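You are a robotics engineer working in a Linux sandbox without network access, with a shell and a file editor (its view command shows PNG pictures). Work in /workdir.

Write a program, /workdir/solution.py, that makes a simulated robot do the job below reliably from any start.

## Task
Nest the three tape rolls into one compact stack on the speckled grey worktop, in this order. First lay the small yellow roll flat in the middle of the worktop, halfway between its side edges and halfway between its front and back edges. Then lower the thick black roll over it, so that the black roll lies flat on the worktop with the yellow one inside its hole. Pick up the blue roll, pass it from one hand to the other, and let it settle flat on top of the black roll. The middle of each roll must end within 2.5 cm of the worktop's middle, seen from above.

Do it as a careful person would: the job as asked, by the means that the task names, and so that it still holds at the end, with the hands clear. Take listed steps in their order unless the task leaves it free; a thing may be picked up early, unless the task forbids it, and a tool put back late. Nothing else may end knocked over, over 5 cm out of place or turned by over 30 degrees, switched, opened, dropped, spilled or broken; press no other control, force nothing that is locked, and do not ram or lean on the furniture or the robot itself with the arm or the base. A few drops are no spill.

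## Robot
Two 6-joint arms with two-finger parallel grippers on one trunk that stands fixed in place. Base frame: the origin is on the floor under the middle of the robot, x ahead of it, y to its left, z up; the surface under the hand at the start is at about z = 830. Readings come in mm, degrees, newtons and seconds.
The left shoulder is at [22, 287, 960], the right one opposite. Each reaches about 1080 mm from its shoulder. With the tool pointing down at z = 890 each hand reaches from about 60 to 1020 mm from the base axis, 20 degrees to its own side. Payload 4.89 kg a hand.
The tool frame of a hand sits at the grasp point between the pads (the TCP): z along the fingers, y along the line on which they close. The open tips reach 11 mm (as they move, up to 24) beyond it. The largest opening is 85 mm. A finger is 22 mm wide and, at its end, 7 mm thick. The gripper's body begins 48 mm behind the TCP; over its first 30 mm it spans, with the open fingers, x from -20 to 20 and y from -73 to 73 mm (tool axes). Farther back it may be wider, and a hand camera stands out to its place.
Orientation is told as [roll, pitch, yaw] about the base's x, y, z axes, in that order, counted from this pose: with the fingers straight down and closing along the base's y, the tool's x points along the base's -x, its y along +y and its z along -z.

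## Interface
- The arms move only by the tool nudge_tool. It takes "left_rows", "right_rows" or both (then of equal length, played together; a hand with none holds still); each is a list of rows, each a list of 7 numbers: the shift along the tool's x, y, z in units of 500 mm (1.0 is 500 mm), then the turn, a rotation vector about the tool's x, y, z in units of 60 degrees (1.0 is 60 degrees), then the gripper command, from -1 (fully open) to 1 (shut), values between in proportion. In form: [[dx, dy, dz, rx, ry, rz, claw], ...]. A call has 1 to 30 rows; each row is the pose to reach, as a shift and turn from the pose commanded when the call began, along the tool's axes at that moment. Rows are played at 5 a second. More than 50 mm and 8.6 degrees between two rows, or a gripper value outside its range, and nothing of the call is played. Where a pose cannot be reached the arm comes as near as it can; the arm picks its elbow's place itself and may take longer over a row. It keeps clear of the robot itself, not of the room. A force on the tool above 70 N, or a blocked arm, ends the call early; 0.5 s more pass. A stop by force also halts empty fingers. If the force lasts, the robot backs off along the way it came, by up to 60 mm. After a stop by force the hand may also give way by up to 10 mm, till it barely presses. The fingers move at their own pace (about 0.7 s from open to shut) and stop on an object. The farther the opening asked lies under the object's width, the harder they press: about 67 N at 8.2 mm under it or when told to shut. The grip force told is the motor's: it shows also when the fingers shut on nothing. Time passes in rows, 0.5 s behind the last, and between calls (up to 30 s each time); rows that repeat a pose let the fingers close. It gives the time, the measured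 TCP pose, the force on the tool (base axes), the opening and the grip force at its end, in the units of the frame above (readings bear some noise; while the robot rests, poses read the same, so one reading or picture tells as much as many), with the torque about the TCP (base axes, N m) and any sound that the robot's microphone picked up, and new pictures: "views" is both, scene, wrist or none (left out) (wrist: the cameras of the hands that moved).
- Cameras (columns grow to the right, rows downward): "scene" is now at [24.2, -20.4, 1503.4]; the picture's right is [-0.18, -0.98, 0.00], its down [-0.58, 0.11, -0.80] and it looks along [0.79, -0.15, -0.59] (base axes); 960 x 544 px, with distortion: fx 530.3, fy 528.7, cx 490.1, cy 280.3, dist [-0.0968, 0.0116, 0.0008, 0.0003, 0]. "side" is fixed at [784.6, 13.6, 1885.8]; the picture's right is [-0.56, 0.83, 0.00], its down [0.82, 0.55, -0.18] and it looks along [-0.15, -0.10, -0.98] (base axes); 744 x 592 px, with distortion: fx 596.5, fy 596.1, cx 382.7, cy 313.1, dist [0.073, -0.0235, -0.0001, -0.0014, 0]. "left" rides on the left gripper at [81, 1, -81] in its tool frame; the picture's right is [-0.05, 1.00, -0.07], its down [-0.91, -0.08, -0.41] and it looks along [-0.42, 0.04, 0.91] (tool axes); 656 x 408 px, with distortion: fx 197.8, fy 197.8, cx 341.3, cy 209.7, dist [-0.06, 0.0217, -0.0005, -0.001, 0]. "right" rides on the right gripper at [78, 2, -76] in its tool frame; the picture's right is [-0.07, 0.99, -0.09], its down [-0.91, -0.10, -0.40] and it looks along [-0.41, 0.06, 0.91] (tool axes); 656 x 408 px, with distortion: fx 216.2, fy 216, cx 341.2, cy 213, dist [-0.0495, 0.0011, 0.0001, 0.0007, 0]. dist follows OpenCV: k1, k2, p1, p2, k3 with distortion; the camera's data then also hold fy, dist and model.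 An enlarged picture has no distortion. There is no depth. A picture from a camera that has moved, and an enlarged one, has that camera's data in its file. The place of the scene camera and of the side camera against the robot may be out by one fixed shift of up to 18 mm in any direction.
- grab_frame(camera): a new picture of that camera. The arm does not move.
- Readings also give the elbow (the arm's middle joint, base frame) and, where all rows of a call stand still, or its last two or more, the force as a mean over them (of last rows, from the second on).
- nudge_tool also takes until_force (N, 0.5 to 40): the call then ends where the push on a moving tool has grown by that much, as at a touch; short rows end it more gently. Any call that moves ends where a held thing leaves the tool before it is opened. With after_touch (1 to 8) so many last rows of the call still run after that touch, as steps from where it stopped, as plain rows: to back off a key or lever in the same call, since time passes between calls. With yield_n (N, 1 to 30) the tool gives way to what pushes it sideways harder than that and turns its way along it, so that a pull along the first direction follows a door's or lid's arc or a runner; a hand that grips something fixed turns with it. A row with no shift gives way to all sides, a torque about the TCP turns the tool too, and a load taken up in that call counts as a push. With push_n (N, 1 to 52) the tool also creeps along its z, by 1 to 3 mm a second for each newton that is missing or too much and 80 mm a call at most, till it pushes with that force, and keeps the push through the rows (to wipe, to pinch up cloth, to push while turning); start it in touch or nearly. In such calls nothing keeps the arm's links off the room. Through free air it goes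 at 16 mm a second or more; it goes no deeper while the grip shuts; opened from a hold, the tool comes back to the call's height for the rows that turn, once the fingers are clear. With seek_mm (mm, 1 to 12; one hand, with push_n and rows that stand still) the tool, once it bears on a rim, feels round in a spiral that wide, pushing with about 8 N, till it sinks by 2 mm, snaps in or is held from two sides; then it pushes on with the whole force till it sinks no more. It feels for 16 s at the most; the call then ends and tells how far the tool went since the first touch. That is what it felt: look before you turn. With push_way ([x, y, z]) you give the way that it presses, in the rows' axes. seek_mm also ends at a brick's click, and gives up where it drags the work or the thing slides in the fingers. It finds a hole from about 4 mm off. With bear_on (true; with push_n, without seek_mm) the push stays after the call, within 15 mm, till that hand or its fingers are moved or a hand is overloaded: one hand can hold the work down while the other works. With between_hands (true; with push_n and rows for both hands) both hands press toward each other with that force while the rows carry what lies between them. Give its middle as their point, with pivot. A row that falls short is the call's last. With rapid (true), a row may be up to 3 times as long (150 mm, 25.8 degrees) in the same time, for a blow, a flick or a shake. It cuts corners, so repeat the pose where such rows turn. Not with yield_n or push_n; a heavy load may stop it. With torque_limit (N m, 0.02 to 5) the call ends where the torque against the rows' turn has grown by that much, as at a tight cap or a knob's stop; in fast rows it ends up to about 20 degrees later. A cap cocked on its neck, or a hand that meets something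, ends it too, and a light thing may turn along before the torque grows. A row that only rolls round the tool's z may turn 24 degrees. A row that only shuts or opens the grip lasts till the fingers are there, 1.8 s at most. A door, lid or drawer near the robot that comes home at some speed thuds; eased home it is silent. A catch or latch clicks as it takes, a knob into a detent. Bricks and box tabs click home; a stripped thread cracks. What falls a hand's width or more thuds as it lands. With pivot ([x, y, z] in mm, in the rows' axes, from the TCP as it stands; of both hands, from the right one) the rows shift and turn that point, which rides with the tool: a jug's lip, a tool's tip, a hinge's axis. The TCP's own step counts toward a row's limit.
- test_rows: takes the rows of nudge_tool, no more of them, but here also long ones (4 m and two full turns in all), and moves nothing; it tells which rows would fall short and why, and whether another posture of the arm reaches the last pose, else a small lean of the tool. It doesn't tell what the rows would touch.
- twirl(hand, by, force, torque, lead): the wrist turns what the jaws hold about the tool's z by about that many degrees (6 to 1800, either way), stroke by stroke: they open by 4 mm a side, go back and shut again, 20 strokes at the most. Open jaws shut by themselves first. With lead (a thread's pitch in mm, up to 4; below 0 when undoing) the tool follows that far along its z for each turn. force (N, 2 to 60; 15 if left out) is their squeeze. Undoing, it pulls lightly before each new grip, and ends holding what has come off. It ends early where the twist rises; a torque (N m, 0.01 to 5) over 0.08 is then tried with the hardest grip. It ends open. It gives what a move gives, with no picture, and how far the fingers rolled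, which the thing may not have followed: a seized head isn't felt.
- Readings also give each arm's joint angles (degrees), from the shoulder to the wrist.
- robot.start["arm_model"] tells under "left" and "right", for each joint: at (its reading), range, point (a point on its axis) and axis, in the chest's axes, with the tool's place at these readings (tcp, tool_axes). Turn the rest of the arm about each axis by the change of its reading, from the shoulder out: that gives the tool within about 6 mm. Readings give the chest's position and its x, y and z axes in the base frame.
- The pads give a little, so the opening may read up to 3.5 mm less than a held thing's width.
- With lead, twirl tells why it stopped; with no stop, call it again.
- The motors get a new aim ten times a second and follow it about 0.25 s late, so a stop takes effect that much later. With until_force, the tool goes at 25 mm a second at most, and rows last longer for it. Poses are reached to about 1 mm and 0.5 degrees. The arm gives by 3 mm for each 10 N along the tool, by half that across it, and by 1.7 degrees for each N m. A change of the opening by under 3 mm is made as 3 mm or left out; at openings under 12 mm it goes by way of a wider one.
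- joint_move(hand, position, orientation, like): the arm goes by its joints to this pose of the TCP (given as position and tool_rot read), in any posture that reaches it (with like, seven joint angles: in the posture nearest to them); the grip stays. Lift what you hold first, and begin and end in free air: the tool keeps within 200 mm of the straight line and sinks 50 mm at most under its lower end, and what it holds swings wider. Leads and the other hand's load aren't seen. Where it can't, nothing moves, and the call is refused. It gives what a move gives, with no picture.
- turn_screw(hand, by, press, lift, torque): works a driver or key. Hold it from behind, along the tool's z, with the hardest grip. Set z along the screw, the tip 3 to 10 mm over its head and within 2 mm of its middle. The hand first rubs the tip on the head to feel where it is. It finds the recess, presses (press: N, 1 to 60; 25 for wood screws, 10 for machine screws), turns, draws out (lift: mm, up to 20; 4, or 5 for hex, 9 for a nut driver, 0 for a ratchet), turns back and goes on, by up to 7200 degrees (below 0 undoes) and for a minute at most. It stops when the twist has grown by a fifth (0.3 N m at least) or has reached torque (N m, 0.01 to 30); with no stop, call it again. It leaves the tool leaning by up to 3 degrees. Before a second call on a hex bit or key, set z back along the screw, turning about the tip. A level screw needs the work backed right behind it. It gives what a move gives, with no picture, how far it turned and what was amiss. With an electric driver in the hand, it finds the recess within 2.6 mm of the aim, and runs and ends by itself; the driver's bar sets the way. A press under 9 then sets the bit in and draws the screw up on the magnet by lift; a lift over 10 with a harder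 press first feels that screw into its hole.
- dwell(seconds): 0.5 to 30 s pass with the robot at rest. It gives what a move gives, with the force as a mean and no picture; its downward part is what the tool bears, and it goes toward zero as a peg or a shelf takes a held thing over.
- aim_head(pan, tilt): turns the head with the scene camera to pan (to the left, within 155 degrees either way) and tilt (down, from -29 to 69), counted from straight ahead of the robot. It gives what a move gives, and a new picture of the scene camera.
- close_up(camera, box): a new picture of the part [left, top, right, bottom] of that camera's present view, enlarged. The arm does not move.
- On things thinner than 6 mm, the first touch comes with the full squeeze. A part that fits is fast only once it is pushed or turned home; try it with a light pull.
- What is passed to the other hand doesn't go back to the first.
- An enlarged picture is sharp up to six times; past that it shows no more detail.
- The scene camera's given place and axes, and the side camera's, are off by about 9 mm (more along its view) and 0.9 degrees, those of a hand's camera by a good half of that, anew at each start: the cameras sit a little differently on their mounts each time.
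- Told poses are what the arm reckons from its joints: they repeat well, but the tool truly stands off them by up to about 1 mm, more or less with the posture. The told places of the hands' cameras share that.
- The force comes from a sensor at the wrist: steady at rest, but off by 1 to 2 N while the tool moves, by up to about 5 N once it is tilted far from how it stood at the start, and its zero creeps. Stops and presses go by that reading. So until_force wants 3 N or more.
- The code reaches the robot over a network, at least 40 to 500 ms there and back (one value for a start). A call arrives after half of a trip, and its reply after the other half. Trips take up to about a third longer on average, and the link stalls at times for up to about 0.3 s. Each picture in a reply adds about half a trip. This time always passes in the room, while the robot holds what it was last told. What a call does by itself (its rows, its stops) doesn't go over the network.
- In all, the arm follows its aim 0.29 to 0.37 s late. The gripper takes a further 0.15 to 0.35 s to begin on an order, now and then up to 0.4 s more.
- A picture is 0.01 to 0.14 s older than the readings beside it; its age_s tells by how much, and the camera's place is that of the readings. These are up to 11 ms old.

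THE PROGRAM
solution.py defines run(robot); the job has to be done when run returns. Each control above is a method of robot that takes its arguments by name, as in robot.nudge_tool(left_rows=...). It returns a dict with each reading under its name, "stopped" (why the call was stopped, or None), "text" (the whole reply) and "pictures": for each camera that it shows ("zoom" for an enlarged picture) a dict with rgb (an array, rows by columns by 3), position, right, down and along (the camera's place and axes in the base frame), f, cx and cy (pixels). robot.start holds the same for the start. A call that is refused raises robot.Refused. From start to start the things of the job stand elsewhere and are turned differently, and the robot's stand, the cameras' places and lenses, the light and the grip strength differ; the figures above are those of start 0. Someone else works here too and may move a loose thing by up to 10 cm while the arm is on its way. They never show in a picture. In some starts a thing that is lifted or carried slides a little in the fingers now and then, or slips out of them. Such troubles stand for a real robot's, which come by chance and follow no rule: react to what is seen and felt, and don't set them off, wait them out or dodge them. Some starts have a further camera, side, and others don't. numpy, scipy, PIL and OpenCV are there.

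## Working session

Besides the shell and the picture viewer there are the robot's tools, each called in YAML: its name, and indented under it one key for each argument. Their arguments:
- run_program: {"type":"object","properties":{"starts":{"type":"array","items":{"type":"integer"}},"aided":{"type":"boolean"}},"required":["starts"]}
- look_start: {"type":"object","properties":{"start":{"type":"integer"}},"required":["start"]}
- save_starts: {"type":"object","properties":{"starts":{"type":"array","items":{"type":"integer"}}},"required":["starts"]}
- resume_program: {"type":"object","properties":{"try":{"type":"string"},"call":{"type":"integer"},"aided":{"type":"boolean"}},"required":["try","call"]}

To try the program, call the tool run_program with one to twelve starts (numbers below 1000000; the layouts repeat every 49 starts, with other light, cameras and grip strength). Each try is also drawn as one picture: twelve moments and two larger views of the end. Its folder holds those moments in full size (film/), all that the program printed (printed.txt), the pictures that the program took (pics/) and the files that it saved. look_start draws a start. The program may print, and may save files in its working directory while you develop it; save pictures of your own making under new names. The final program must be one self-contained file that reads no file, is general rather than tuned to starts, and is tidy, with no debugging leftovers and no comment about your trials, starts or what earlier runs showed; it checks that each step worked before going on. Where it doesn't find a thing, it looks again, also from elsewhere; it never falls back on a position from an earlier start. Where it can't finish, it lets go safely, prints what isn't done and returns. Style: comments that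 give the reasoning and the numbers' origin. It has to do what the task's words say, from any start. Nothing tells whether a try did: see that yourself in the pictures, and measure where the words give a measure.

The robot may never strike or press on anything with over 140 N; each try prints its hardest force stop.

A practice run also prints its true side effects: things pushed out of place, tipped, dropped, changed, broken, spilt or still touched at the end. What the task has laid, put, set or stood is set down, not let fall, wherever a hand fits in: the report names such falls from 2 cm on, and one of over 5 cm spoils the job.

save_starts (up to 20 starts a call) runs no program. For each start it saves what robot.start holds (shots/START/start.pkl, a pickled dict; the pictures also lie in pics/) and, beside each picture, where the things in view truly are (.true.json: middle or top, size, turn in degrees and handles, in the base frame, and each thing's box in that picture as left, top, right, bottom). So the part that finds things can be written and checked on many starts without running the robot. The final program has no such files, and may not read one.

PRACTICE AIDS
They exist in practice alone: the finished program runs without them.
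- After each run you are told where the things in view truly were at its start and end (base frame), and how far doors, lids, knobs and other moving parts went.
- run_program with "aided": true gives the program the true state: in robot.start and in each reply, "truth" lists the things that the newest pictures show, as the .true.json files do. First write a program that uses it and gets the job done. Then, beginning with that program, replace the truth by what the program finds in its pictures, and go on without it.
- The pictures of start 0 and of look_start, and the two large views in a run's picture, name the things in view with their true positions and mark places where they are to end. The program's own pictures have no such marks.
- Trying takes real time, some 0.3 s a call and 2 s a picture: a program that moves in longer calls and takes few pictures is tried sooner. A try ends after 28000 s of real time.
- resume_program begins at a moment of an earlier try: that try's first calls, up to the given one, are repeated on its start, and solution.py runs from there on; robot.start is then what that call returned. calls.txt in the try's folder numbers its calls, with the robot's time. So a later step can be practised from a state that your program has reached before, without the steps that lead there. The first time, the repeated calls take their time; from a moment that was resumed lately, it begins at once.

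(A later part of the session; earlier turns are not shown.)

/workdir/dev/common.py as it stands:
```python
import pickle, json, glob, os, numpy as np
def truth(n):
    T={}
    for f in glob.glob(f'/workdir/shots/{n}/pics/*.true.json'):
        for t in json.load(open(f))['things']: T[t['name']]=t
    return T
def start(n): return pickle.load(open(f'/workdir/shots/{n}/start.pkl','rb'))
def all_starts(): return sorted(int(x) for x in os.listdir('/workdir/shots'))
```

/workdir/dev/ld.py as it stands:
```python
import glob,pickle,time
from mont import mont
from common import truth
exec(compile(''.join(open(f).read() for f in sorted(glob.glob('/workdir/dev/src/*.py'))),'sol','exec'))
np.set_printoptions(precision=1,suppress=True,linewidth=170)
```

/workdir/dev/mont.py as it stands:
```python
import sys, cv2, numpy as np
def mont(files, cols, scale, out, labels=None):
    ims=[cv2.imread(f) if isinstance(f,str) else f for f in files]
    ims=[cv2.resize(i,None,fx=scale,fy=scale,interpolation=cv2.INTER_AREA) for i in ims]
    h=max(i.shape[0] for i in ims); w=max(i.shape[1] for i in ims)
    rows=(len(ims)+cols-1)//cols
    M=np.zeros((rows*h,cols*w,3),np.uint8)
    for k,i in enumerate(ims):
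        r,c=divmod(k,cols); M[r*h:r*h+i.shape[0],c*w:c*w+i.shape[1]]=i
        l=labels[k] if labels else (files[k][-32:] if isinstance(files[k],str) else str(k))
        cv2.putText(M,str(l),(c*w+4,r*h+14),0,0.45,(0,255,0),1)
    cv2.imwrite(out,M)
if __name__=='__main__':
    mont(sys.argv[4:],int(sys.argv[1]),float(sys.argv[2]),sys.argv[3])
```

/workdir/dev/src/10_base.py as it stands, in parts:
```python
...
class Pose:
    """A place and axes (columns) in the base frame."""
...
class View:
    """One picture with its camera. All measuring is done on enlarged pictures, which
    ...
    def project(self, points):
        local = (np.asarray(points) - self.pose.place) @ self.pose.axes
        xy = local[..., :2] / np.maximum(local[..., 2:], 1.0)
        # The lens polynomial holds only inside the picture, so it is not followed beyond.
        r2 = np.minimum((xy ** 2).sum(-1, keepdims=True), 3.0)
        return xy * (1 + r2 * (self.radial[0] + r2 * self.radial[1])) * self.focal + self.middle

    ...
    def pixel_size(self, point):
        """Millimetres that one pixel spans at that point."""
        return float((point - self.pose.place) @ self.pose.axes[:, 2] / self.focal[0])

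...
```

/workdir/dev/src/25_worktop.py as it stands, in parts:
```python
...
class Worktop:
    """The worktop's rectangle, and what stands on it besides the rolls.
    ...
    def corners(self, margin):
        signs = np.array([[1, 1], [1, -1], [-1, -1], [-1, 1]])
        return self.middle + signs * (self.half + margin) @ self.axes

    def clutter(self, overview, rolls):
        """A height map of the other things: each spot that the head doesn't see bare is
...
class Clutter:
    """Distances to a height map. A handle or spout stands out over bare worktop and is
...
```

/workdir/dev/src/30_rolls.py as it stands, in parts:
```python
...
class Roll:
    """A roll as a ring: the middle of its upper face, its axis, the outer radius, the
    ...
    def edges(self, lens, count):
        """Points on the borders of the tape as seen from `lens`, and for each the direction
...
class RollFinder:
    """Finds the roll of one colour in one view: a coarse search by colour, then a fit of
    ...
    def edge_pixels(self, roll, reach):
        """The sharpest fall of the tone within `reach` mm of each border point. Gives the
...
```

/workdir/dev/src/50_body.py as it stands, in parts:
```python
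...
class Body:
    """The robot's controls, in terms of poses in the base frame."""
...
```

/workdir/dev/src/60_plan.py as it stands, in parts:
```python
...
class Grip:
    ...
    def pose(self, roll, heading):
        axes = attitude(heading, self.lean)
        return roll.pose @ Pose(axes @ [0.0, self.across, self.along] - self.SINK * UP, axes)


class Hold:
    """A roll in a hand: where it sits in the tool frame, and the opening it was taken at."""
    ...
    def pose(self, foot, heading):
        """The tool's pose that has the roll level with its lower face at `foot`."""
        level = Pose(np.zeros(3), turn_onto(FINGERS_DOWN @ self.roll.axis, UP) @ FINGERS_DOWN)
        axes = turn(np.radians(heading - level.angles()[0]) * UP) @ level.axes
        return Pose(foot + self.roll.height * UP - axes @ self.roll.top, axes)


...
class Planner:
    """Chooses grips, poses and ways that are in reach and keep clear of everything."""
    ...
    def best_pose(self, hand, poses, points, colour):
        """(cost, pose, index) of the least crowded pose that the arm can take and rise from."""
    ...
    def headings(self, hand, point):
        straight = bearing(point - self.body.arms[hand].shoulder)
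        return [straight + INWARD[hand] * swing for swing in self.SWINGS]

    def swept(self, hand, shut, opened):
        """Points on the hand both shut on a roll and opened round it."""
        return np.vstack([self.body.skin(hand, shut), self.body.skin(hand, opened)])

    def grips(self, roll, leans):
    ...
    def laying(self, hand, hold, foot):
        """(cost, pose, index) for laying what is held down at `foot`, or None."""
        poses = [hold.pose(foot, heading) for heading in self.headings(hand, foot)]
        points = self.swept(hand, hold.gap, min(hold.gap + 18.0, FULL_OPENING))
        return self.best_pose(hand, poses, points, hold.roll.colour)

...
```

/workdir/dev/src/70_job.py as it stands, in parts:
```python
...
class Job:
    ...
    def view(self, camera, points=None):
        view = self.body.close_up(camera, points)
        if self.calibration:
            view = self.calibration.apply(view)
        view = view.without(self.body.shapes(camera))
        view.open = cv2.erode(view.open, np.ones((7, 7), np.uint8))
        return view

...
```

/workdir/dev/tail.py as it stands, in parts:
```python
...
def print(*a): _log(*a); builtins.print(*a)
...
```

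run_program:
  starts: [3,4,5,7,9,11,12,13,14,15,16,17]
  aided: true

```text
start 3: the program ran to its end; ended at 282 s after 160 calls; force stops 0; side effects: none; picture: runs/009_start3/film.png
truly, at the start (base frame, mm): insulating tape middle [631.0, 141.0, 852.0], turned -25.0 degrees; hobby chest worktop top [839.0, -2.0, 842.0], turned -130.0 degrees; duct tape middle [855.0, 253.0, 865.0], turned 59.0 degrees; masking tape middle [634.0, -9.0, 854.0], turned 39.0 degrees; purple filament spool middle [579.0, -366.0, 892.0], turned -96.0 degrees
truly, at the end (base frame, mm): insulating tape middle [837.0, 1.0, 852.0], turned -27.0 degrees; hobby chest worktop top [839.0, -2.0, 842.0], turned -130.0 degrees; duct tape middle [836.0, 1.0, 865.0], turned 42.0 degrees; masking tape middle [836.0, 0.0, 900.0], turned -89.0 degrees; green filament spool middle [455.0, -560.0, 892.0], turned 162.0 degrees; lid middle [369.0, -673.0, 961.0], turned -130.0 degrees; silica bead jar middle [369.0, -673.0, 918.0], turned -130.0 degrees; purple filament spool middle [579.0, -366.0, 892.0], turned -96.0 degrees; white desiccant cup middle [269.0, -777.0, 905.0], turned -130.0 degrees
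truly, parts that move: top hobby chest drawer slides from 0 (shut) to 427 (open) mm: 0 at the start, 0 to 0 on the way, 0 at the end; second hobby chest drawer slides from 0 (shut) to 427 (open) mm: 0 at the start, 0 to 0 on the way, 0 at the end; third hobby chest drawer slides from 0 (shut) to 427 (open) mm: 0 at the start, 0 to 0 on the way, 0 at the end
worktop: middle [837.5   0.6 842.1], size [575. 549.]
done; off the middle by 2 mm (blue), 2 mm (black), 1 mm (yellow)

start 4: the program ran to its end; ended at 319 s after 200 calls; force stops 0; side effects: none; picture: runs/009_start4/film.png
truly, at the start (base frame, mm): insulating tape middle [876.0, -167.0, 929.0], turned 142.0 degrees; hobby chest worktop top [893.0, -48.0, 919.0], turned -135.0 degrees; duct tape middle [863.0, 228.0, 944.0], turned -145.0 degrees; masking tape middle [641.0, -159.0, 932.0], turned 24.0 degrees; purple filament spool middle [615.0, -453.0, 973.0], turned -68.0 degrees; green filament spool middle [519.0, -628.0, 973.0], turned 162.0 degrees; paint brush middle [863.0, -351.0, 928.0], turned -24.0 degrees
truly, at the end (base frame, mm): insulating tape middle [891.0, -48.0, 929.0], turned 154.0 degrees; hobby chest worktop top [893.0, -48.0, 919.0], turned -135.0 degrees; duct tape middle [890.0, -48.0, 944.0], turned -169.0 degrees; masking tape middle [890.0, -49.0, 982.0], turned -100.0 degrees; green filament spool middle [519.0, -628.0, 973.0], turned 162.0 degrees; purple filament spool middle [615.0, -453.0, 973.0], turned -68.0 degrees; lid middle [317.0, -736.0, 1049.0], turned -135.0 degrees; silica bead jar middle [317.0, -736.0, 1002.0], turned -135.0 degrees
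truly, parts that move: top hobby chest drawer slides from 0 (shut) to 468 (open) mm: 0 at the start, 0 to 0 on the way, 0 at the end; second hobby chest drawer slides from 0 (shut) to 468 (open) mm: 0 at the start, 0 to 0 on the way, 0 at the end; third hobby chest drawer slides from 0 (shut) to 468 (open) mm: 0 at the start, 0 to 0 on the way, 0 at the end
worktop: middle [890.8 -47.1 917.7], size [625. 616.]
setback: as the left hand holds its roll, it can't lay it there
done; off the middle by 1 mm (blue), 0 mm (black), 0 mm (yellow)

start 5: the program ran to its end; ended at 286 s after 154 calls; force stops 0; side effects: none; picture: runs/009_start5/film.png
truly, at the start (base frame, mm): insulating tape middle [610.0, 28.0, 912.0], turned 127.0 degrees; hobby chest worktop top [898.0, -30.0, 901.0], turned -132.0 degrees; duct tape middle [922.0, 239.0, 926.0], turned 156.0 degrees; masking tape middle [665.0, -165.0, 914.0], turned -21.0 degrees; purple filament spool middle [606.0, -453.0, 955.0], turned -125.0 degrees
truly, at the end (base frame, mm): insulating tape middle [897.0, -31.0, 912.0], turned 112.0 degrees; hobby chest worktop top [898.0, -30.0, 901.0], turned -132.0 degrees; duct tape middle [897.0, -31.0, 926.0], turned 126.0 degrees; masking tape middle [896.0, -31.0, 964.0], turned -145.0 degrees; purple filament spool middle [606.0, -453.0, 955.0], turned -125.0 degrees; green filament spool middle [489.0, -659.0, 955.0], turned -87.0 degrees; lid middle [377.0, -759.0, 1030.0], turned 172.0 degrees; silica bead jar middle [377.0, -759.0, 983.0], turned 172.0 degrees
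truly, parts that move: top hobby chest drawer slides from 0 (shut) to 463 (open) mm: 0 at the start, 0 to 0 on the way, 0 at the end; second hobby chest drawer slides from 0 (shut) to 463 (open) mm: 0 at the start, 0 to 0 on the way, 0 at the end; third hobby chest drawer slides from 0 (shut) to 463 (open) mm: 0 at the start, 0 to 0 on the way, 0 at the end
worktop: middle [896.8 -29.9 900.6], size [620. 600.]
setback: the black roll is no longer where it was
done; off the middle by 1 mm (blue), 0 mm (black), 1 mm (yellow)

start 7: the program ran to its end; ended at 252 s after 158 calls; force stops 0; side effects: none; picture: runs/009_start7/film.png
truly, at the start (base frame, mm): insulating tape middle [837.0, -32.0, 831.0], turned -34.0 degrees; hobby chest worktop top [897.0, -62.0, 822.0], turned -137.0 degrees; duct tape middle [883.0, 139.0, 845.0], turned -139.0 degrees; masking tape middle [631.0, -35.0, 834.0], turned -88.0 degrees; purple filament spool middle [624.0, -450.0, 871.0], turned -77.0 degrees; green filament spool middle [491.0, -573.0, 871.0], turned -147.0 degrees; paint brush middle [865.0, -224.0, 829.0], turned -80.0 degrees
truly, at the end (base frame, mm): insulating tape middle [895.0, -63.0, 831.0], turned -38.0 degrees; hobby chest worktop top [897.0, -62.0, 822.0], turned -137.0 degrees; duct tape middle [895.0, -63.0, 845.0], turned -160.0 degrees; masking tape middle [894.0, -63.0, 879.0], turned 144.0 degrees; lid middle [354.0, -662.0, 939.0], turned -137.0 degrees; green filament spool middle [491.0, -573.0, 871.0], turned -147.0 degrees; silica bead jar middle [354.0, -662.0, 897.0], turned -137.0 degrees; purple filament spool middle [624.0, -450.0, 871.0], turned -77.0 degrees; white desiccant cup middle [243.0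, -751.0, 888.0], turned -137.0 degrees
truly, parts that move: top hobby chest drawer slides from 0 (shut) to 422 (open) mm: 0 at the start, 0 to 0 on the way, 0 at the end; second hobby chest drawer slides from 0 (shut) to 422 (open) mm: 0 at the start, 0 to 0 on the way, 0 at the end; third hobby chest drawer slides from 0 (shut) to 422 (open) mm: 0 at the start, 0 to 0 on the way, 0 at the end
worktop: middle [895.4 -62.5 821.9], size [565. 546.]
done; off the middle by 3 mm (blue), 1 mm (black), 1 mm (yellow)

start 9: the program ran to its end; ended at 276 s after 167 calls; force stops 0; side effects: none; picture: runs/009_start9/film.png
truly, at the start (base frame, mm): insulating tape middle [655.0, -242.0, 835.0], turned -69.0 degrees; hobby chest worktop top [846.0, -131.0, 826.0], turned -139.0 degrees; duct tape middle [926.0, 89.0, 848.0], turned -38.0 degrees; masking tape middle [583.0, -139.0, 837.0], turned -117.0 degrees; purple filament spool middle [562.0, -454.0, 875.0], turned -97.0 degrees; green filament spool middle [425.0, -628.0, 875.0], turned -149.0 degrees; paint brush middle [756.0, -349.0, 833.0], turned -75.0 degrees
truly, at the end (base frame, mm): insulating tape middle [844.0, -131.0, 835.0], turned -67.0 degrees; hobby chest worktop top [846.0, -131.0, 826.0], turned -139.0 degrees; duct tape middle [843.0, -131.0, 848.0], turned -52.0 degrees; masking tape middle [843.0, -132.0, 883.0], turned 121.0 degrees; purple filament spool middle [562.0, -454.0, 875.0], turned -97.0 degrees; green filament spool middle [425.0, -628.0, 875.0], turned -149.0 degrees; lid middle [284.0, -713.0, 943.0], turned -139.0 degrees; silica bead jar middle [284.0, -713.0, 900.0], turned -139.0 degrees
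truly, parts that move: top hobby chest drawer slides from 0 (shut) to 422 (open) mm: 0 at the start, 0 to 0 on the way, 0 at the end; second hobby chest drawer slides from 0 (shut) to 422 (open) mm: 0 at the start, 0 to 0 on the way, 0 at the end; third hobby chest drawer slides from 0 (shut) to 422 (open) mm: 0 at the start, 0 to 0 on the way, 0 at the end
worktop: middle [ 843.7 -130.6  825.4], size [566. 547.]
setback: the yellow roll is no longer where it was
done; off the middle by 2 mm (blue), 1 mm (black), 0 mm (yellow)

start 11: the program ran to its end; ended at 325 s after 159 calls; force stops 0; side effects: none; picture: runs/009_start11/film.png
truly, at the start (base frame, mm): insulating tape middle [965.0, 21.0, 909.0], turned -28.0 degrees; hobby chest worktop top [888.0, -58.0, 900.0], turned -133.0 degrees; duct tape middle [793.0, 173.0, 925.0], turned -37.0 degrees; masking tape middle [686.0, -142.0, 913.0], turned 14.0 degrees; purple filament spool middle [675.0, -531.0, 953.0], turned -114.0 degrees; paint brush middle [833.0, -271.0, 909.0], turned -104.0 degrees; green filament spool middle [489.0, -638.0, 953.0], turned -143.0 degrees
truly, at the end (base frame, mm): insulating tape middle [885.0, -57.0, 909.0], turned -34.0 degrees; hobby chest worktop top [888.0, -58.0, 900.0], turned -133.0 degrees; duct tape middle [884.0, -57.0, 925.0], turned -60.0 degrees; masking tape middle [883.0, -58.0, 962.0], turned -110.0 degrees; green filament spool middle [489.0, -638.0, 953.0], turned -143.0 degrees; lid middle [347.0, -744.0, 1027.0], turned -133.0 degrees; silica bead jar middle [347.0, -744.0, 981.0], turned -133.0 degrees; purple filament spool middle [675.0, -531.0, 953.0], turned -114.0 degrees
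truly, parts that move: top hobby chest drawer slides from 0 (shut) to 456 (open) mm: 0 at the start, 0 to 0 on the way, 0 at the end; second hobby chest drawer slides from 0 (shut) to 456 (open) mm: 0 at the start, 0 to 0 on the way, 0 at the end; third hobby chest drawer slides from 0 (shut) to 456 (open) mm: 0 at the start, 0 to 0 on the way, 0 at the end
worktop: middle [885.7 -57.2 900.1], size [609. 591.]
done; off the middle by 3 mm (blue), 2 mm (black), 1 mm (yellow)

start 12: the program ran to its end; ended at 275 s after 173 calls; force stops 0; side effects: none; picture: runs/009_start12/film.png
truly, at the start (base frame, mm): insulating tape middle [989.0, 127.0, 932.0], turned 148.0 degrees; hobby chest worktop top [926.0, -23.0, 922.0], turned -130.0 degrees; duct tape middle [822.0, 230.0, 947.0], turned -56.0 degrees; masking tape middle [718.0, -69.0, 935.0], turned -137.0 degrees
truly, at the end (base frame, mm): insulating tape middle [924.0, -23.0, 932.0], turned 137.0 degrees; hobby chest worktop top [926.0, -23.0, 922.0], turned -130.0 degrees; duct tape middle [924.0, -22.0, 947.0], turned -90.0 degrees; masking tape middle [924.0, -23.0, 986.0], turned 90.0 degrees; green filament spool middle [540.0, -650.0, 977.0], turned -140.0 degrees; lid middle [398.0, -767.0, 1054.0], turned -130.0 degrees; silica bead jar middle [398.0, -767.0, 1006.0], turned -130.0 degrees; purple filament spool middle [702.0, -467.0, 977.0], turned -62.0 degrees
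truly, parts that move: top hobby chest drawer slides from 0 (shut) to 476 (open) mm: 0 at the start, 0 to 0 on the way, 0 at the end; second hobby chest drawer slides from 0 (shut) to 476 (open) mm: 0 at the start, 0 to 0 on the way, 0 at the end
worktop: middle [924.7 -22.9 921.1], size [638. 617.]
setback: the yellow roll has slipped from the fingers
done; off the middle by 1 mm (blue), 1 mm (black), 0 mm (yellow)

start 13: the program ran to its end; ended at 265 s after 153 calls; force stops 0; side effects: none; picture: runs/009_start13/film.png
truly, at the start (base frame, mm): insulating tape middle [780.0, 153.0, 810.0], turned 105.0 degrees; hobby chest worktop top [936.0, 1.0, 802.0], turned -131.0 degrees; duct tape middle [911.0, 188.0, 824.0], turned -116.0 degrees; masking tape middle [763.0, -61.0, 814.0], turned -105.0 degrees; purple filament spool middle [711.0, -407.0, 850.0], turned -71.0 degrees
truly, at the end (base frame, mm): insulating tape middle [934.0, 2.0, 810.0], turned 100.0 degrees; hobby chest worktop top [936.0, 1.0, 802.0], turned -131.0 degrees; duct tape middle [934.0, 2.0, 824.0], turned -148.0 degrees; masking tape middle [933.0, 2.0, 858.0], turned 129.0 degrees; lid middle [470.0, -641.0, 917.0], turned -131.0 degrees; silica bead jar middle [470.0, -641.0, 876.0], turned -131.0 degrees; green filament spool middle [595.0, -540.0, 850.0], turned -141.0 degrees; white desiccant cup middle [371.0, -740.0, 864.0], turned -131.0 degrees; purple filament spool middle [711.0, -407.0, 850.0], turned -71.0 degrees
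truly, parts that move: top hobby chest drawer slides from 0 (shut) to 414 (open) mm: 0 at the start, 0 to 0 on the way, 0 at the end; second hobby chest drawer slides from 0 (shut) to 414 (open) mm: 0 at the start, 0 to 0 on the way, 0 at the end; third hobby chest drawer slides from 0 (shut) to 414 (open) mm: 0 at the start, 0 to 0 on the way, 0 at the end
worktop: middle [934.8   1.1 801.8], size [554. 536.]
done; off the middle by 2 mm (blue), 2 mm (black), 0 mm (yellow)

start 14: the program ran to its end; ended at 248 s after 151 calls; force stops 0; side effects: none; picture: runs/009_start14/film.png
truly, at the start (base frame, mm): insulating tape middle [719.0, 32.0, 866.0], turned -74.0 degrees; hobby chest worktop top [889.0, -60.0, 856.0], turned -135.0 degrees; duct tape middle [1009.0, 65.0, 880.0], turned -44.0 degrees; masking tape middle [655.0, -154.0, 868.0], turned 35.0 degrees; purple filament spool middle [607.0, -443.0, 907.0], turned -80.0 degrees; green filament spool middle [463.0, -576.0, 907.0], turned 171.0 degrees
truly, at the end (base frame, mm): insulating tape middle [887.0, -59.0, 866.0], turned -85.0 degrees; hobby chest worktop top [889.0, -60.0, 856.0], turned -135.0 degrees; duct tape middle [886.0, -59.0, 880.0], turned -33.0 degrees; masking tape middle [887.0, -59.0, 915.0], turned -92.0 degrees; lid middle [337.0, -647.0, 977.0], turned -130.0 degrees; green filament spool middle [463.0, -576.0, 907.0], turned 171.0 degrees; silica bead jar middle [337.0, -647.0, 933.0], turned -130.0 degrees; purple filament spool middle [607.0, -443.0, 907.0], turned -80.0 degrees; white desiccant cup middle [240.0, -791.0, 923.0], turned -135.0 degrees
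truly, parts that move: top hobby chest drawer slides from 0 (shut) to 434 (open) mm: 0 at the start, 0 to 0 on the way, 0 at the end; second hobby chest drawer slides from 0 (shut) to 434 (open) mm: 0 at the start, 0 to 0 on the way, 0 at the end; third hobby chest drawer slides from 0 (shut) to 434 (open) mm: 0 at the start, 0 to 0 on the way, 0 at the end
worktop: middle [887.6 -59.7 855.9], size [582. 563.]
done; off the middle by 1 mm (blue), 2 mm (black), 1 mm (yellow)

start 15: the program ran to its end; ended at 263 s after 157 calls; force stops 0; side effects: none; picture: runs/009_start15/film.png
truly, at the start (base frame, mm): insulating tape middle [849.0, -120.0, 924.0], turned 63.0 degrees; hobby chest worktop top [926.0, -121.0, 913.0], turned -136.0 degrees; duct tape middle [907.0, 76.0, 938.0], turned 25.0 degrees; masking tape middle [651.0, -102.0, 926.0], turned -168.0 degrees; purple filament spool middle [661.0, -564.0, 967.0], turned -45.0 degrees
truly, at the end (base frame, mm): insulating tape middle [924.0, -121.0, 924.0], turned 63.0 degrees; hobby chest worktop top [926.0, -121.0, 913.0], turned -136.0 degrees; duct tape middle [924.0, -121.0, 938.0], turned 14.0 degrees; masking tape middle [923.0, -121.0, 976.0], turned 57.0 degrees; purple filament spool middle [661.0, -564.0, 967.0], turned -45.0 degrees; lid middle [342.0, -790.0, 1042.0], turned -136.0 degrees; green filament spool middle [492.0, -739.0, 967.0], turned -147.0 degrees; silica bead jar middle [342.0, -790.0, 995.0], turned -136.0 degrees
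truly, parts that move: top hobby chest drawer slides from 0 (shut) to 463 (open) mm: 0 at the start, 0 to 0 on the way, 0 at the end; second hobby chest drawer slides from 0 (shut) to 463 (open) mm: 0 at the start, 0 to 0 on the way, 0 at the end; third hobby chest drawer slides from 0 (shut) to 463 (open) mm: 0 at the start, 0 to 0 on the way, 0 at the end
worktop: middle [ 924.4 -121.   912.7], size [621. 601.]
done; off the middle by 2 mm (blue), 1 mm (black), 1 mm (yellow)

start 16: the program ran to its end; ended at 280 s after 167 calls; force stops 0; side effects: none; picture: runs/009_start16/film.png
truly, at the start (base frame, mm): insulating tape middle [705.0, 7.0, 836.0], turned -67.0 degrees; hobby chest worktop top [877.0, -115.0, 827.0], turned -135.0 degrees; duct tape middle [912.0, 71.0, 850.0], turned -127.0 degrees; masking tape middle [666.0, -159.0, 839.0], turned 68.0 degrees; purple filament spool middle [621.0, -515.0, 876.0], turned -75.0 degrees; paint brush middle [809.0, -336.0, 835.0], turned -81.0 degrees; green filament spool middle [495.0, -643.0, 876.0], turned -145.0 degrees
truly, at the end (base frame, mm): insulating tape middle [874.0, -116.0, 836.0], turned -81.0 degrees; hobby chest worktop top [877.0, -115.0, 827.0], turned -135.0 degrees; duct tape middle [875.0, -116.0, 850.0], turned -141.0 degrees; masking tape middle [874.0, -116.0, 884.0], turned -64.0 degrees; green filament spool middle [495.0, -643.0, 876.0], turned -145.0 degrees; lid middle [361.0, -738.0, 945.0], turned -135.0 degrees; purple filament spool middle [621.0, -515.0, 876.0], turned -75.0 degrees; silica bead jar middle [361.0, -738.0, 902.0], turned -135.0 degrees
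truly, parts that move: top hobby chest drawer slides from 0 (shut) to 422 (open) mm: 0 at the start, 0 to 0 on the way, 0 at the end; second hobby chest drawer slides from 0 (shut) to 422 (open) mm: 0 at the start, 0 to 0 on the way, 0 at the end; third hobby chest drawer slides from 0 (shut) to 422 (open) mm: 0 at the start, 0 to 0 on the way, 0 at the end
worktop: middle [ 875.8 -115.2  826.8], size [565. 546.]
setback: the black roll is no longer where it was
done; off the middle by 3 mm (blue), 2 mm (black), 1 mm (yellow)

start 17: the program ran to its end; ended at 316 s after 151 calls; force stops 0; side effects: none; picture: runs/009_start17/film.png
truly, at the start (base frame, mm): insulating tape middle [928.0, -67.0, 892.0], turned -20.0 degrees; hobby chest worktop top [871.0, -16.0, 882.0], turned -131.0 degrees; duct tape middle [843.0, 297.0, 907.0], turned -116.0 degrees; masking tape middle [580.0, -83.0, 895.0], turned -125.0 degrees
truly, at the end (base frame, mm): insulating tape middle [869.0, -17.0, 892.0], turned -16.0 degrees; hobby chest worktop top [871.0, -16.0, 882.0], turned -131.0 degrees; duct tape middle [868.0, -16.0, 907.0], turned -137.0 degrees; masking tape middle [868.0, -17.0, 944.0], turned 112.0 degrees; lid middle [359.0, -725.0, 1009.0], turned -131.0 degrees; green filament spool middle [504.0, -656.0, 935.0], turned -161.0 degrees; silica bead jar middle [359.0, -725.0, 963.0], turned -131.0 degrees; purple filament spool middle [672.0, -467.0, 935.0], turned -74.0 degrees
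truly, parts that move: top hobby chest drawer slides from 0 (shut) to 456 (open) mm: 0 at the start, 0 to 0 on the way, 0 at the end; second hobby chest drawer slides from 0 (shut) to 456 (open) mm: 0 at the start, 0 to 0 on the way, 0 at the end; third hobby chest drawer slides from 0 (shut) to 456 (open) mm: 0 at the start, 0 to 0 on the way, 0 at the end
worktop: middle [869.2 -16.9 881.7], size [611. 590.]
done; off the middle by 2 mm (blue), 1 mm (black), 1 mm (yellow)
```

```bash
cd /workdir/runs; grep -B5 -A8 setback 009_start12/log.txt | cut -c1-170; echo; grep -B5 -A12 setback 009_start4/log.txt | cut -c1-170; grep -h survey 009*/log.txt; sed -n 50,58p 009_start12/calls.txt | cut -c1-150
```

```text
   #48 confirm left yellow q0.99 [988.7 126.4 931.4] t0.0 [33.8 22.3 20.6] true [989.0, 127.0, 932.0] t0 ERR [-0.3 -0.6 -0.6] 0.0 0.1s
   #49 shut left yellow gap 66.0 exp 67.3 [1.5, 2.3, 2.1] [-0.26, 0.27, -0.14]
   #53 gripped left yellow q1.00 [988.8 126.1 973.3] t0.7 [33.8 22.3 20.6] true [989.0, 127.0, 974.0] t0 ERR [-0.2 -0.9 -0.7] 0.7 0.0s
   laying left [920.1 -20.4 944.7] [-30.1  29.2  -0.1] 0.1s
   #54 STOP stopped in row 9 (left hand): the held thing left the tool; the commanded pose is now the measured one [1.6, 1.9, 1.6] [0.3, 0.0, -0.3]
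setback: the yellow roll has slipped from the fingers
   #58 confirm scene blue q1.00 [717.9 -69.5 934.4] t0.0 [59.  44.7 26.7] true [718.0, -69.0, 935.0] t0 ERR [-0.1 -0.5 -0.6] 0.0 0.1s
   #58 confirm scene black q1.00 [821.9 230.  946.7] t0.0 [60.8 44.6 51.3] true [822.0, 230.0, 947.0] t0 ERR [-0.1 -0.  -0.3] 0.0 0.0s
   #58 confirm scene yellow q1.00 [935.2   0.7 931.4] t0.0 [32.9 22.6 20.6] true [935.0, 1.0, 932.0] t0 ERR [ 0.2 -0.3 -0.6] 0.0 0.1s
   picking left yellow 0.7 side 0 lean 25 depth 17 head -29 0.2s
   picking right yellow 0.4 side 0 lean 25 depth 17 head 29 0.1s
   #61 confirm right yellow q1.00 [935.6   0.9 931.4] t0.0 [33.7 22.2 20.6] true [935.0, 1.0, 932.0] t0 ERR [ 0.6 -0.1 -0.6] 0.0 0.0s
   #66 confirm right yellow q0.98 [935.7   1.  931.4] t0.0 [33.6 22.2 20.6] true [935.0, 1.0, 932.0] t0 ERR [ 0.7 -0.  -0.6] 0.0 0.1s
   #67 shut right yellow gap 66.4 exp 67.6 [-0.7, -0.5, -0.7] [0.11, -0.2, 0.07]

   #86 confirm left yellow q0.96 [891.  -46.8 928.2] t0.0 [34.3 22.7 21. ] true [891.0, -48.0, 929.0] t0 ERR [ 0.   1.2 -0.8] 0.0 0.1s
   laying left [843.9 -61.6 973.2] [-69.3  16.4   0. ] 0.1s
   #90 gripped left black q0.91 [890.8 -46.9 977.5] t0.4 [60.3 43.3 50.3] true [890.0, -48.0, 979.0] t1 ERR [ 0.8  1.1 -1.5] -0.6 0.0s
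   #93 STOP stopped in row 7 (left hand): the force on the tool changed by as much as was asked; the commanded pose now li [1.5, 0.5, -0.2] [0.3, 0.0, -0.2]
   #98 gripped left black q0.91 [892.1 -48.5 977.9] t4.6 [60.3 43.3 50.3] true [892.0, -50.0, 979.0] t5 ERR [ 0.1  1.5 -1.1] -0.4 0.0s
setback: as the left hand holds its roll, it can't lay it there
   laying left [791.3  35.4 973.5] [-27.4  12.3  -0.2] 0.0s
   #103 gripped left black q0.85 [816.3  77.7 978.3] t0.3 [60.3 43.3 50.3] true [816.0, 77.0, 979.0] t0 ERR [ 0.3  0.7 -0.7] 0.3 0.0s
   #106 STOP stopped in row 10 (left hand): the force on the tool changed by as much as was asked; the commanded pose now l [0.4, 0.5, -1.5] [-0.1, -0.1, -0.6]
   #111 confirm scene blue q1.00 [ 641.9 -158.3  930.8] t0.0 [58.3 43.8 26.1] true [641.0, -159.0, 932.0] t0 ERR [ 0.9  0.7 -1.2] 0.0 0.0s
   #111 confirm scene black q1.00 [816.1  77.5 942.9] t0.0 [60.  43.6 50.3] true [816.0, 77.0, 944.0] t0 ERR [ 0.1  0.5 -1.1] 0.0 0.1s
   #111 confirm scene yellow q1.00 [891.  -46.8 928.2] t0.0 [33.4 23.2 21. ] true [891.0, -48.0, 929.0] t0 ERR [-0.   1.2 -0.8] 0.0 0.0s
   picking left black 3.3 side 1 lean 20 depth 22 head -27 0.4s
   picking right black 3.1 side 1 lean 20 depth 22 head 36 0.4s
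   #114 confirm right black q0.86 [816.   77.8 942.9] t0.0 [60.1 43.2 50.3] true [816.0, 77.0, 944.0] t0 ERR [ 0.   0.8 -1.1] 0.0 0.0s
   #119 confirm right black q0.86 [815.9  78.  942.9] t0.0 [60.2 43.2 50.3] true [816.0, 77.0, 944.0] t0 ERR [-0.1  1.  -1.1] 0.0 0.0s
   #120 shut right black gap 20.8 exp 22.7 [-0.1, -1.4, -0.8] [0.26, -0.13, 0.0]
   #124 gripped right black q0.86 [816.6  77.  984.4] t0.2 [60.1 43.2 50.3] true [817.0, 76.0, 985.0] t0 ERR [-0.4  1.  -0.6] 0.2 0.0s
   survey filled 0.77 spilled 0.004 [147, 173, 211, 82, 117, 160, 170, 71, 120]
   survey filled 0.76 spilled 0.001 [146, 154, 203, 86, 137, 148, 159, 76, 119]
   survey filled 0.75 spilled 0.000 [124, 120, 168, 76, 109, 142, 161, 60, 108]
   survey filled 0.75 spilled 0.000 [169, 172, 154, 85, 114, 148, 127, 77, 83]
   survey filled 0.69 spilled 0.000 [130, 131, 142, 70, 119, 137, 113, 90, 139]
   survey filled 0.72 spilled 0.001 [143, 123, 116, 80, 122, 102, 76, 65, 83]
   survey filled 0.75 spilled 0.000 [213, 172, 183, 96, 155, 169, 195, 114, 155]
   survey filled 0.77 spilled 0.003 [159, 139, 171, 67, 125, 142, 164, 69, 107]
   survey filled 0.70 spilled 0.008 [143, 104, 84, 67, 121, 174, 180, 90, 147]
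   survey filled 0.78 spilled 0.004 [184, 160, 154, 82, 154, 174, 193, 79, 152]
   survey filled 0.74 spilled 0.000 [134, 135, 131, 60, 117, 127, 159, 80, 89]
   survey filled 0.72 spilled 0.000 [171, 141, 176, 98, 140, 123, 120, 88, 112]
50 81.9 s nudge_tool
51 83.0 s dwell
52 84.0 s dwell
53 84.1 s close_up
54 86.8 s nudge_tool
55 87.9 s dwell
56 90.4 s nudge_tool
57 94.7 s nudge_tool
58 94.8 s close_up
```

```bash
cd /workdir/runs; for f in 009*/log.txt 008*/printed.txt; do grep -H -E " q0\.[0-9]+ " $f | grep -v None | awk '{q=substr($6,2); if (q<0.9) print}' | cut -c1-175; done; echo; for f in 009*/log.txt 008*/printed.txt; do grep -H None $f | grep -E " q0\.[3-9]" | cut -c1-150; done
```

```text
009_start11/log.txt:   #83 gripped right black q0.88 [ 795.2 -102.6  971.4] t0.2 [58.5 42.  49. ] true [796.0, -103.0, 972.0] t1 ERR [-0.8  0.4 -0.6] -0.8 0.0s
009_start13/log.txt:   #65 confirm left black q0.89 [910.9 187.2 824. ] t0.0 [53.2 38.  44.5] true [911.0, 188.0, 824.0] t0 ERR [-0.1 -0.8  0. ] 0.0 0.1s
009_start13/log.txt:   #72 confirm left black q0.88 [911.  187.5 824. ] t0.0 [53.1 38.  44.5] true [911.0, 188.0, 824.0] t0 ERR [ 0.  -0.5  0. ] 0.0 0.1s
009_start13/log.txt:   #77 gripped left black q0.87 [910.1 187.5 865.4] t0.5 [53.2 38.  44.5] true [910.0, 188.0, 866.0] t1 ERR [ 0.1 -0.5 -0.6] -0.5 0.1s
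009_start13/log.txt:   #81 gripped left black q0.87 [870.1  79.3 855.2] t0.2 [53.2 38.  44.5] true [870.0, 80.0, 856.0] t0 ERR [ 0.1 -0.7 -0.8] 0.2 0.0s
009_start14/log.txt:   #95 confirm scene yellow q0.89 [886.5 -59.1 865.1] t0.0 [29.2 21.5 18.4] true [887.0, -59.0, 866.0] t0 ERR [-0.5 -0.1 -0.9] 0.0 0.1s
009_start15/log.txt:   #75 confirm right black q0.88 [906.8  76.2 937.6] t0.0 [59.8 42.9 49.8] true [907.0, 76.0, 938.0] t0 ERR [-0.2  0.2 -0.4] 0.0 0.0s
009_start15/log.txt:   #80 confirm right black q0.88 [906.8  76.5 937.6] t0.0 [59.9 43.  49.8] true [907.0, 76.0, 938.0] t0 ERR [-0.2  0.5 -0.4] 0.0 0.1s
009_start15/log.txt:   #85 gripped right black q0.80 [905.5  76.3 979.9] t0.4 [59.8 42.9 49.8] true [906.0, 76.0, 980.0] t0 ERR [-0.5  0.3 -0.1] 0.4 0.0s
009_start15/log.txt:   #95 gripped right black q0.89 [ 924.2 -121.2  972.4] t0.3 [59.8 42.9 49.8] true [925.0, -122.0, 973.0] t0 ERR [-0.8  0.8 -0.6] 0.3 0.0s
009_start16/log.txt:   #79 confirm left black q0.89 [990.4  85.9 849.5] t0.0 [54.1 38.7 45.3] true [991.0, 86.0, 850.0] t0 ERR [-0.6 -0.1 -0.5] 0.0 0.1s
009_start16/log.txt:   #84 confirm left black q0.85 [990.4  86.  849.5] t0.0 [54.  38.6 45.3] true [991.0, 86.0, 850.0] t0 ERR [-0.6  0.  -0.5] 0.0 0.1s
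009_start16/log.txt:   #94 gripped left black q0.80 [796.2 -58.8 881.2] t6.5 [54.1 38.7 45.3] true [796.0, -59.0, 882.0] t7 ERR [ 0.2  0.2 -0.8] -0.5 0.0s
009_start4/log.txt:   #67 confirm left black q0.89 [863.4 229.2 942.9] t0.0 [60.3 43.3 50.3] true [863.0, 228.0, 944.0] t0 ERR [ 0.4  1.2 -1.1] 0.0 0.1s
009_start4/log.txt:   #75 confirm left black q0.87 [863.8 229.2 942.9] t0.0 [60.3 43.4 50.3] true [863.0, 228.0, 944.0] t0 ERR [ 0.8  1.2 -1.1] 0.0 0.1s
009_start4/log.txt:   #80 gripped left black q0.87 [863.1 228.6 984. ] t0.1 [60.3 43.3 50.3] true [863.0, 228.0, 985.0] t0 ERR [ 0.1  0.6 -1. ] 0.1 0.0s
009_start4/log.txt:   #103 gripped left black q0.85 [816.3  77.7 978.3] t0.3 [60.3 43.3 50.3] true [816.0, 77.0, 979.0] t0 ERR [ 0.3  0.7 -0.7] 0.3 0.0s
009_start4/log.txt:   #114 confirm right black q0.86 [816.   77.8 942.9] t0.0 [60.1 43.2 50.3] true [816.0, 77.0, 944.0] t0 ERR [ 0.   0.8 -1.1] 0.0 0.0s
009_start4/log.txt:   #119 confirm right black q0.86 [815.9  78.  942.9] t0.0 [60.2 43.2 50.3] true [816.0, 77.0, 944.0] t0 ERR [-0.1  1.  -1.1] 0.0 0.0s
009_start4/log.txt:   #124 gripped right black q0.86 [816.6  77.  984.4] t0.2 [60.1 43.2 50.3] true [817.0, 76.0, 985.0] t0 ERR [-0.4  1.  -0.6] 0.2 0.0s
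009_start4/log.txt:   #128 gripped right black q0.87 [802.8 -91.7 975.1] t3.8 [60.1 43.2 50.3] true [803.0, -92.0, 976.0] t4 ERR [-0.2  0.3 -0.9] -0.2 0.0s
009_start7/log.txt:   #75 confirm left black q0.87 [883.2 138.4 844.6] t0.0 [53.9 38.6 45.4] true [883.0, 139.0, 845.0] t0 ERR [ 0.2 -0.6 -0.4] 0.0 0.1s
009_start7/log.txt:   #80 gripped left black q0.78 [883.9 139.5 885.9] t0.2 [54.2 38.8 45.4] true [884.0, 140.0, 886.0] t0 ERR [-0.1 -0.5 -0.1] 0.2 0.1s
009_start7/log.txt:   #84 gripped left black q0.89 [862.8  31.9 890.6] t0.0 [54.2 38.8 45.4] true [863.0, 32.0, 891.0] t0 ERR [-0.2 -0.1 -0.4] 0.0 0.0s
009_start7/log.txt:   #99 confirm scene yellow q0.83 [895.1 -62.9 830.7] t0.0 [26.5 19.1 17.6] true [895.0, -63.0, 831.0] t0 ERR [ 0.1  0.1 -0.3] 0.0 0.1s
008_start0/printed.txt:   #81 gripped right black q0.85 [864.7  17.7 893.9] t0.5 [54.7 39.1 45.7] true [865.0, 18.0, 895.0] t0 ERR [-0.3 -0.3 -1.1] 0.5 0.0s
008_start0/printed.txt:   #85 gripped right black q0.88 [ 784.2 -196.4  897.7] t2.9 [54.7 39.1 45.7] true [784.0, -197.0, 899.0] t3 ERR [ 0.2  0.6 -1.3] -0.1 0.0s
008_start2/printed.txt:   #72 confirm left black q0.88 [866.5 296.8 910.3] t0.0 [58.8 42.  49.2] true [867.0, 297.0, 911.0] t0 ERR [-0.5 -0.2 -0.7] 0.0 0.1s
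008_start2/printed.txt:   #79 confirm left black q0.84 [866.9 296.8 910.3] t0.0 [58.6 41.9 49.2] true [867.0, 297.0, 911.0] t0 ERR [-0.1 -0.2 -0.7] 0.0 0.0s
008_start2/printed.txt:   #84 gripped left black q0.88 [867.  295.8 951.9] t0.3 [58.8 42.  49.2] true [867.0, 296.0, 952.0] t0 ERR [ 0.  -0.2 -0.1] 0.3 0.0s
008_start2/printed.txt:   #88 gripped left black q0.89 [843.   78.2 959. ] t0.0 [58.8 42.  49.2] true [843.0, 78.0, 960.0] t0 ERR [ 0.   0.2 -1. ] 0.0 0.0s
008_start2/printed.txt:   #94 gripped left black q0.85 [923.5  18.5 944. ] t0.1 [58.8 42.  49.2] true [924.0, 19.0, 945.0] t0 ERR [-0.5 -0.5 -1. ] 0.1 0.1s
008_start2/printed.txt:   #101 confirm scene yellow q0.89 [924.6  18.5 895.6] t0.0 [29.3 21.6 19.8] true [924.0, 18.0, 896.0] t0 ERR [ 0.6  0.5 -0.4] 0.0 0.1s
008_start25/printed.txt:   #85 gripped right black q0.89 [ 814.1 -253.7  983.6] t0.3 [60.2 43.  50.4] true [814.0, -254.0, 983.0] t1 ERR [0.1 0.3 0.6] -0.7 0.0s

009_start16/log.txt:   #72 confirm left black q0.33 None true [991.0, 86.0, 850.0] t0 0.1s
009_start16/log.txt:   #76 confirm scene black q0.32 None true [991.0, 86.0, 850.0] t0 0.1s
008_start6/printed.txt:   #69 confirm scene black q0.35 None true [928.0, -18.0, 880.0] t0 0.1s
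```

```bash
cd /workdir/dev; cat > lv.py <<'E'
from ld import *
def load(run): return pickle.load(open('/workdir/runs/%s/L.pkl'%run,'rb'))
def finder_of(e):
    v=View.__new__(View); v.__dict__.update(e['view']); v.told=Pose(**e['view']['told']); v.pose=Pose(**e['view']['pose'])
    W=Worktop.__new__(Worktop); W.__dict__.update(e['w'])
    return RollFinder(v,e['colour'],W,[Roll(*o) for o in e['others']])
def draw(F,roll,size=None):
    im=F.view.rgb.copy()
    if roll is not None:
        px,nm,iv,he=F.edge_pixels(roll,2.0)
        P=F.view.project(roll.edges(F.view.pose.place,F.SPOKES)[0])
        g=np.abs(((P-px)*nm).sum(1))*F.view.pixel_size(roll.top)
        for p,a,b,d in zip(P,iv,he,g):
            c=(120,120,255) if not a else (255,0,0) if not b else (255,160,0) if d>0.75 else (0,255,0)
            cv2.circle(im,tuple(np.clip(p,-5000,5000).round().astype(int).tolist()),2,c,-1)
    s=min(500/im.shape[1],420/im.shape[0]); im=cv2.resize(im,None,fx=s,fy=s,interpolation=cv2.INTER_AREA)
    out=np.zeros((420,500,3),np.uint8); out[:im.shape[0],:im.shape[1]]=im
    return out
E
cat > t12.py <<'E'
from lv import *
ims=[]
for run,n in (('009_start7',80),('009_start15',85),('009_start16',94),('009_start4',114),('009_start4',90),('009_start4',98)):
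    e=[e for e in load(run) if e['n']==n][0]
    ims.append(draw(finder_of(e),Roll(e['colour'],*e['res'])))
mont(ims,3,1.0,'/tmp/m.png')
E
python3 t12.py
```

```text
(no output)
```

View /tmp/m.png

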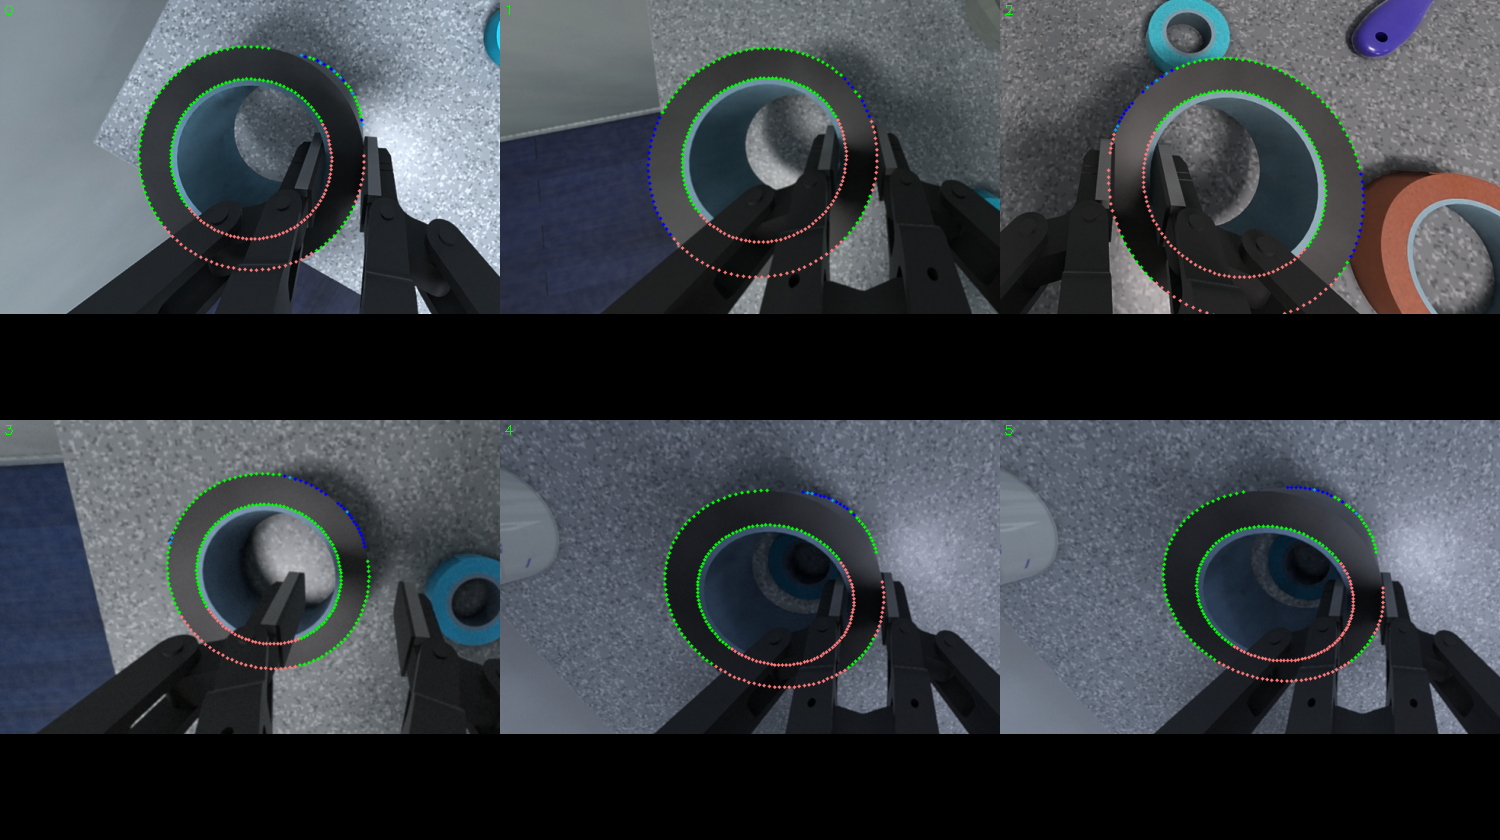

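```bash
cd /workdir/dev; sed -i 's/    return out$/    return out[...,::-1].copy()/' lv.py; cat > pl.py <<'E'
from ld import *
class R: pass
def planner(run,i=0):
    st,S=pickle.load(open('/workdir/runs/%s/P.pkl'%run,'rb'))
    s=S[i]
    W=Worktop.__new__(Worktop); W.__dict__.update(s['w'])
    r=R(); r.start=st
    P=Planner(Body(r),W); P.clutter=Clutter(*s['clutter'])
    P.rolls={c:Roll(c,*v) for c,v in s['rolls'].items()}
    return P,S
E
cat > t13.py <<'E'
from pl import *
P,S=planner('009_start4',1)
roll=P.rolls['black']; foot=P.worktop.middle; hand='left'
for g in P.grips(roll,range(10,51,5)):
    poses=[g.pose(roll,h) for h in P.headings(hand,roll.top)]
    pk=P.best_pose(hand,poses,P.swept(hand,g.gap,g.opening),'black')
    ly=P.laying(hand,Hold(roll,poses[0],g.gap),foot)
    print(g.side,g.lean,pk and '%.1f %d'%(pk[0],pk[2]),ly and '%.1f %d'%(ly[0],ly[2]))
ims=[]
for run in sorted(glob.glob('../runs/009*')):
    P,S=planner(run.split('/')[-1],0)
    H=P.clutter.heights; im=cv2.applyColorMap((H/150*255).astype(np.uint8),cv2.COLORMAP_JET); im=cv2.resize(im,None,fx=2,fy=2,interpolation=0)
    f=lambda p:tuple(((p-P.clutter.corner)[:2]/P.clutter.cell*2).round().astype(int).tolist())
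    cv2.polylines(im,[np.array([f(c) for c in P.worktop.corners(0)])],True,(255,255,255))
    for r in P.rolls.values(): cv2.circle(im,f(r.top),int(r.radius/2.5),(255,255,255),1)
    for k,t in S[-1]['T'].items():
        if k in('mug','paint brush') or 'jug' in k: cv2.drawMarker(im,f(np.array(t['centre'],float)),(255,0,255),cv2.MARKER_CROSS,10,2)
    ims.append(np.ascontiguousarray(im[30:-30,30:-30].transpose(1,0,2)[::-1,::-1]))
mont(ims,4,1.0,'/tmp/m.png',[r[-7:] for r in sorted(glob.glob('../runs/009*'))])
E
python3 t13.py
```

```text
1 10 0.0 0 None
1 15 0.0 0 5.8 3
1 20 0.0 0 3.3 2
1 25 0.0 0 3.2 1
1 30 0.0 0 3.2 1
1 35 0.0 0 3.3 1
1 40 0.0 0 3.3 1
1 45 0.0 0 3.4 1
1 50 0.0 1 3.4 1
-1 10 0.0 0 None
-1 15 0.0 0 None
-1 20 0.0 0 5.0 0
-1 25 0.0 0 3.2 0
-1 30 0.0 0 3.2 0
-1 35 0.0 0 3.3 0
-1 40 0.0 0 3.3 0
-1 45 0.0 0 3.4 0
-1 50 0.0 0 3.4 0
```

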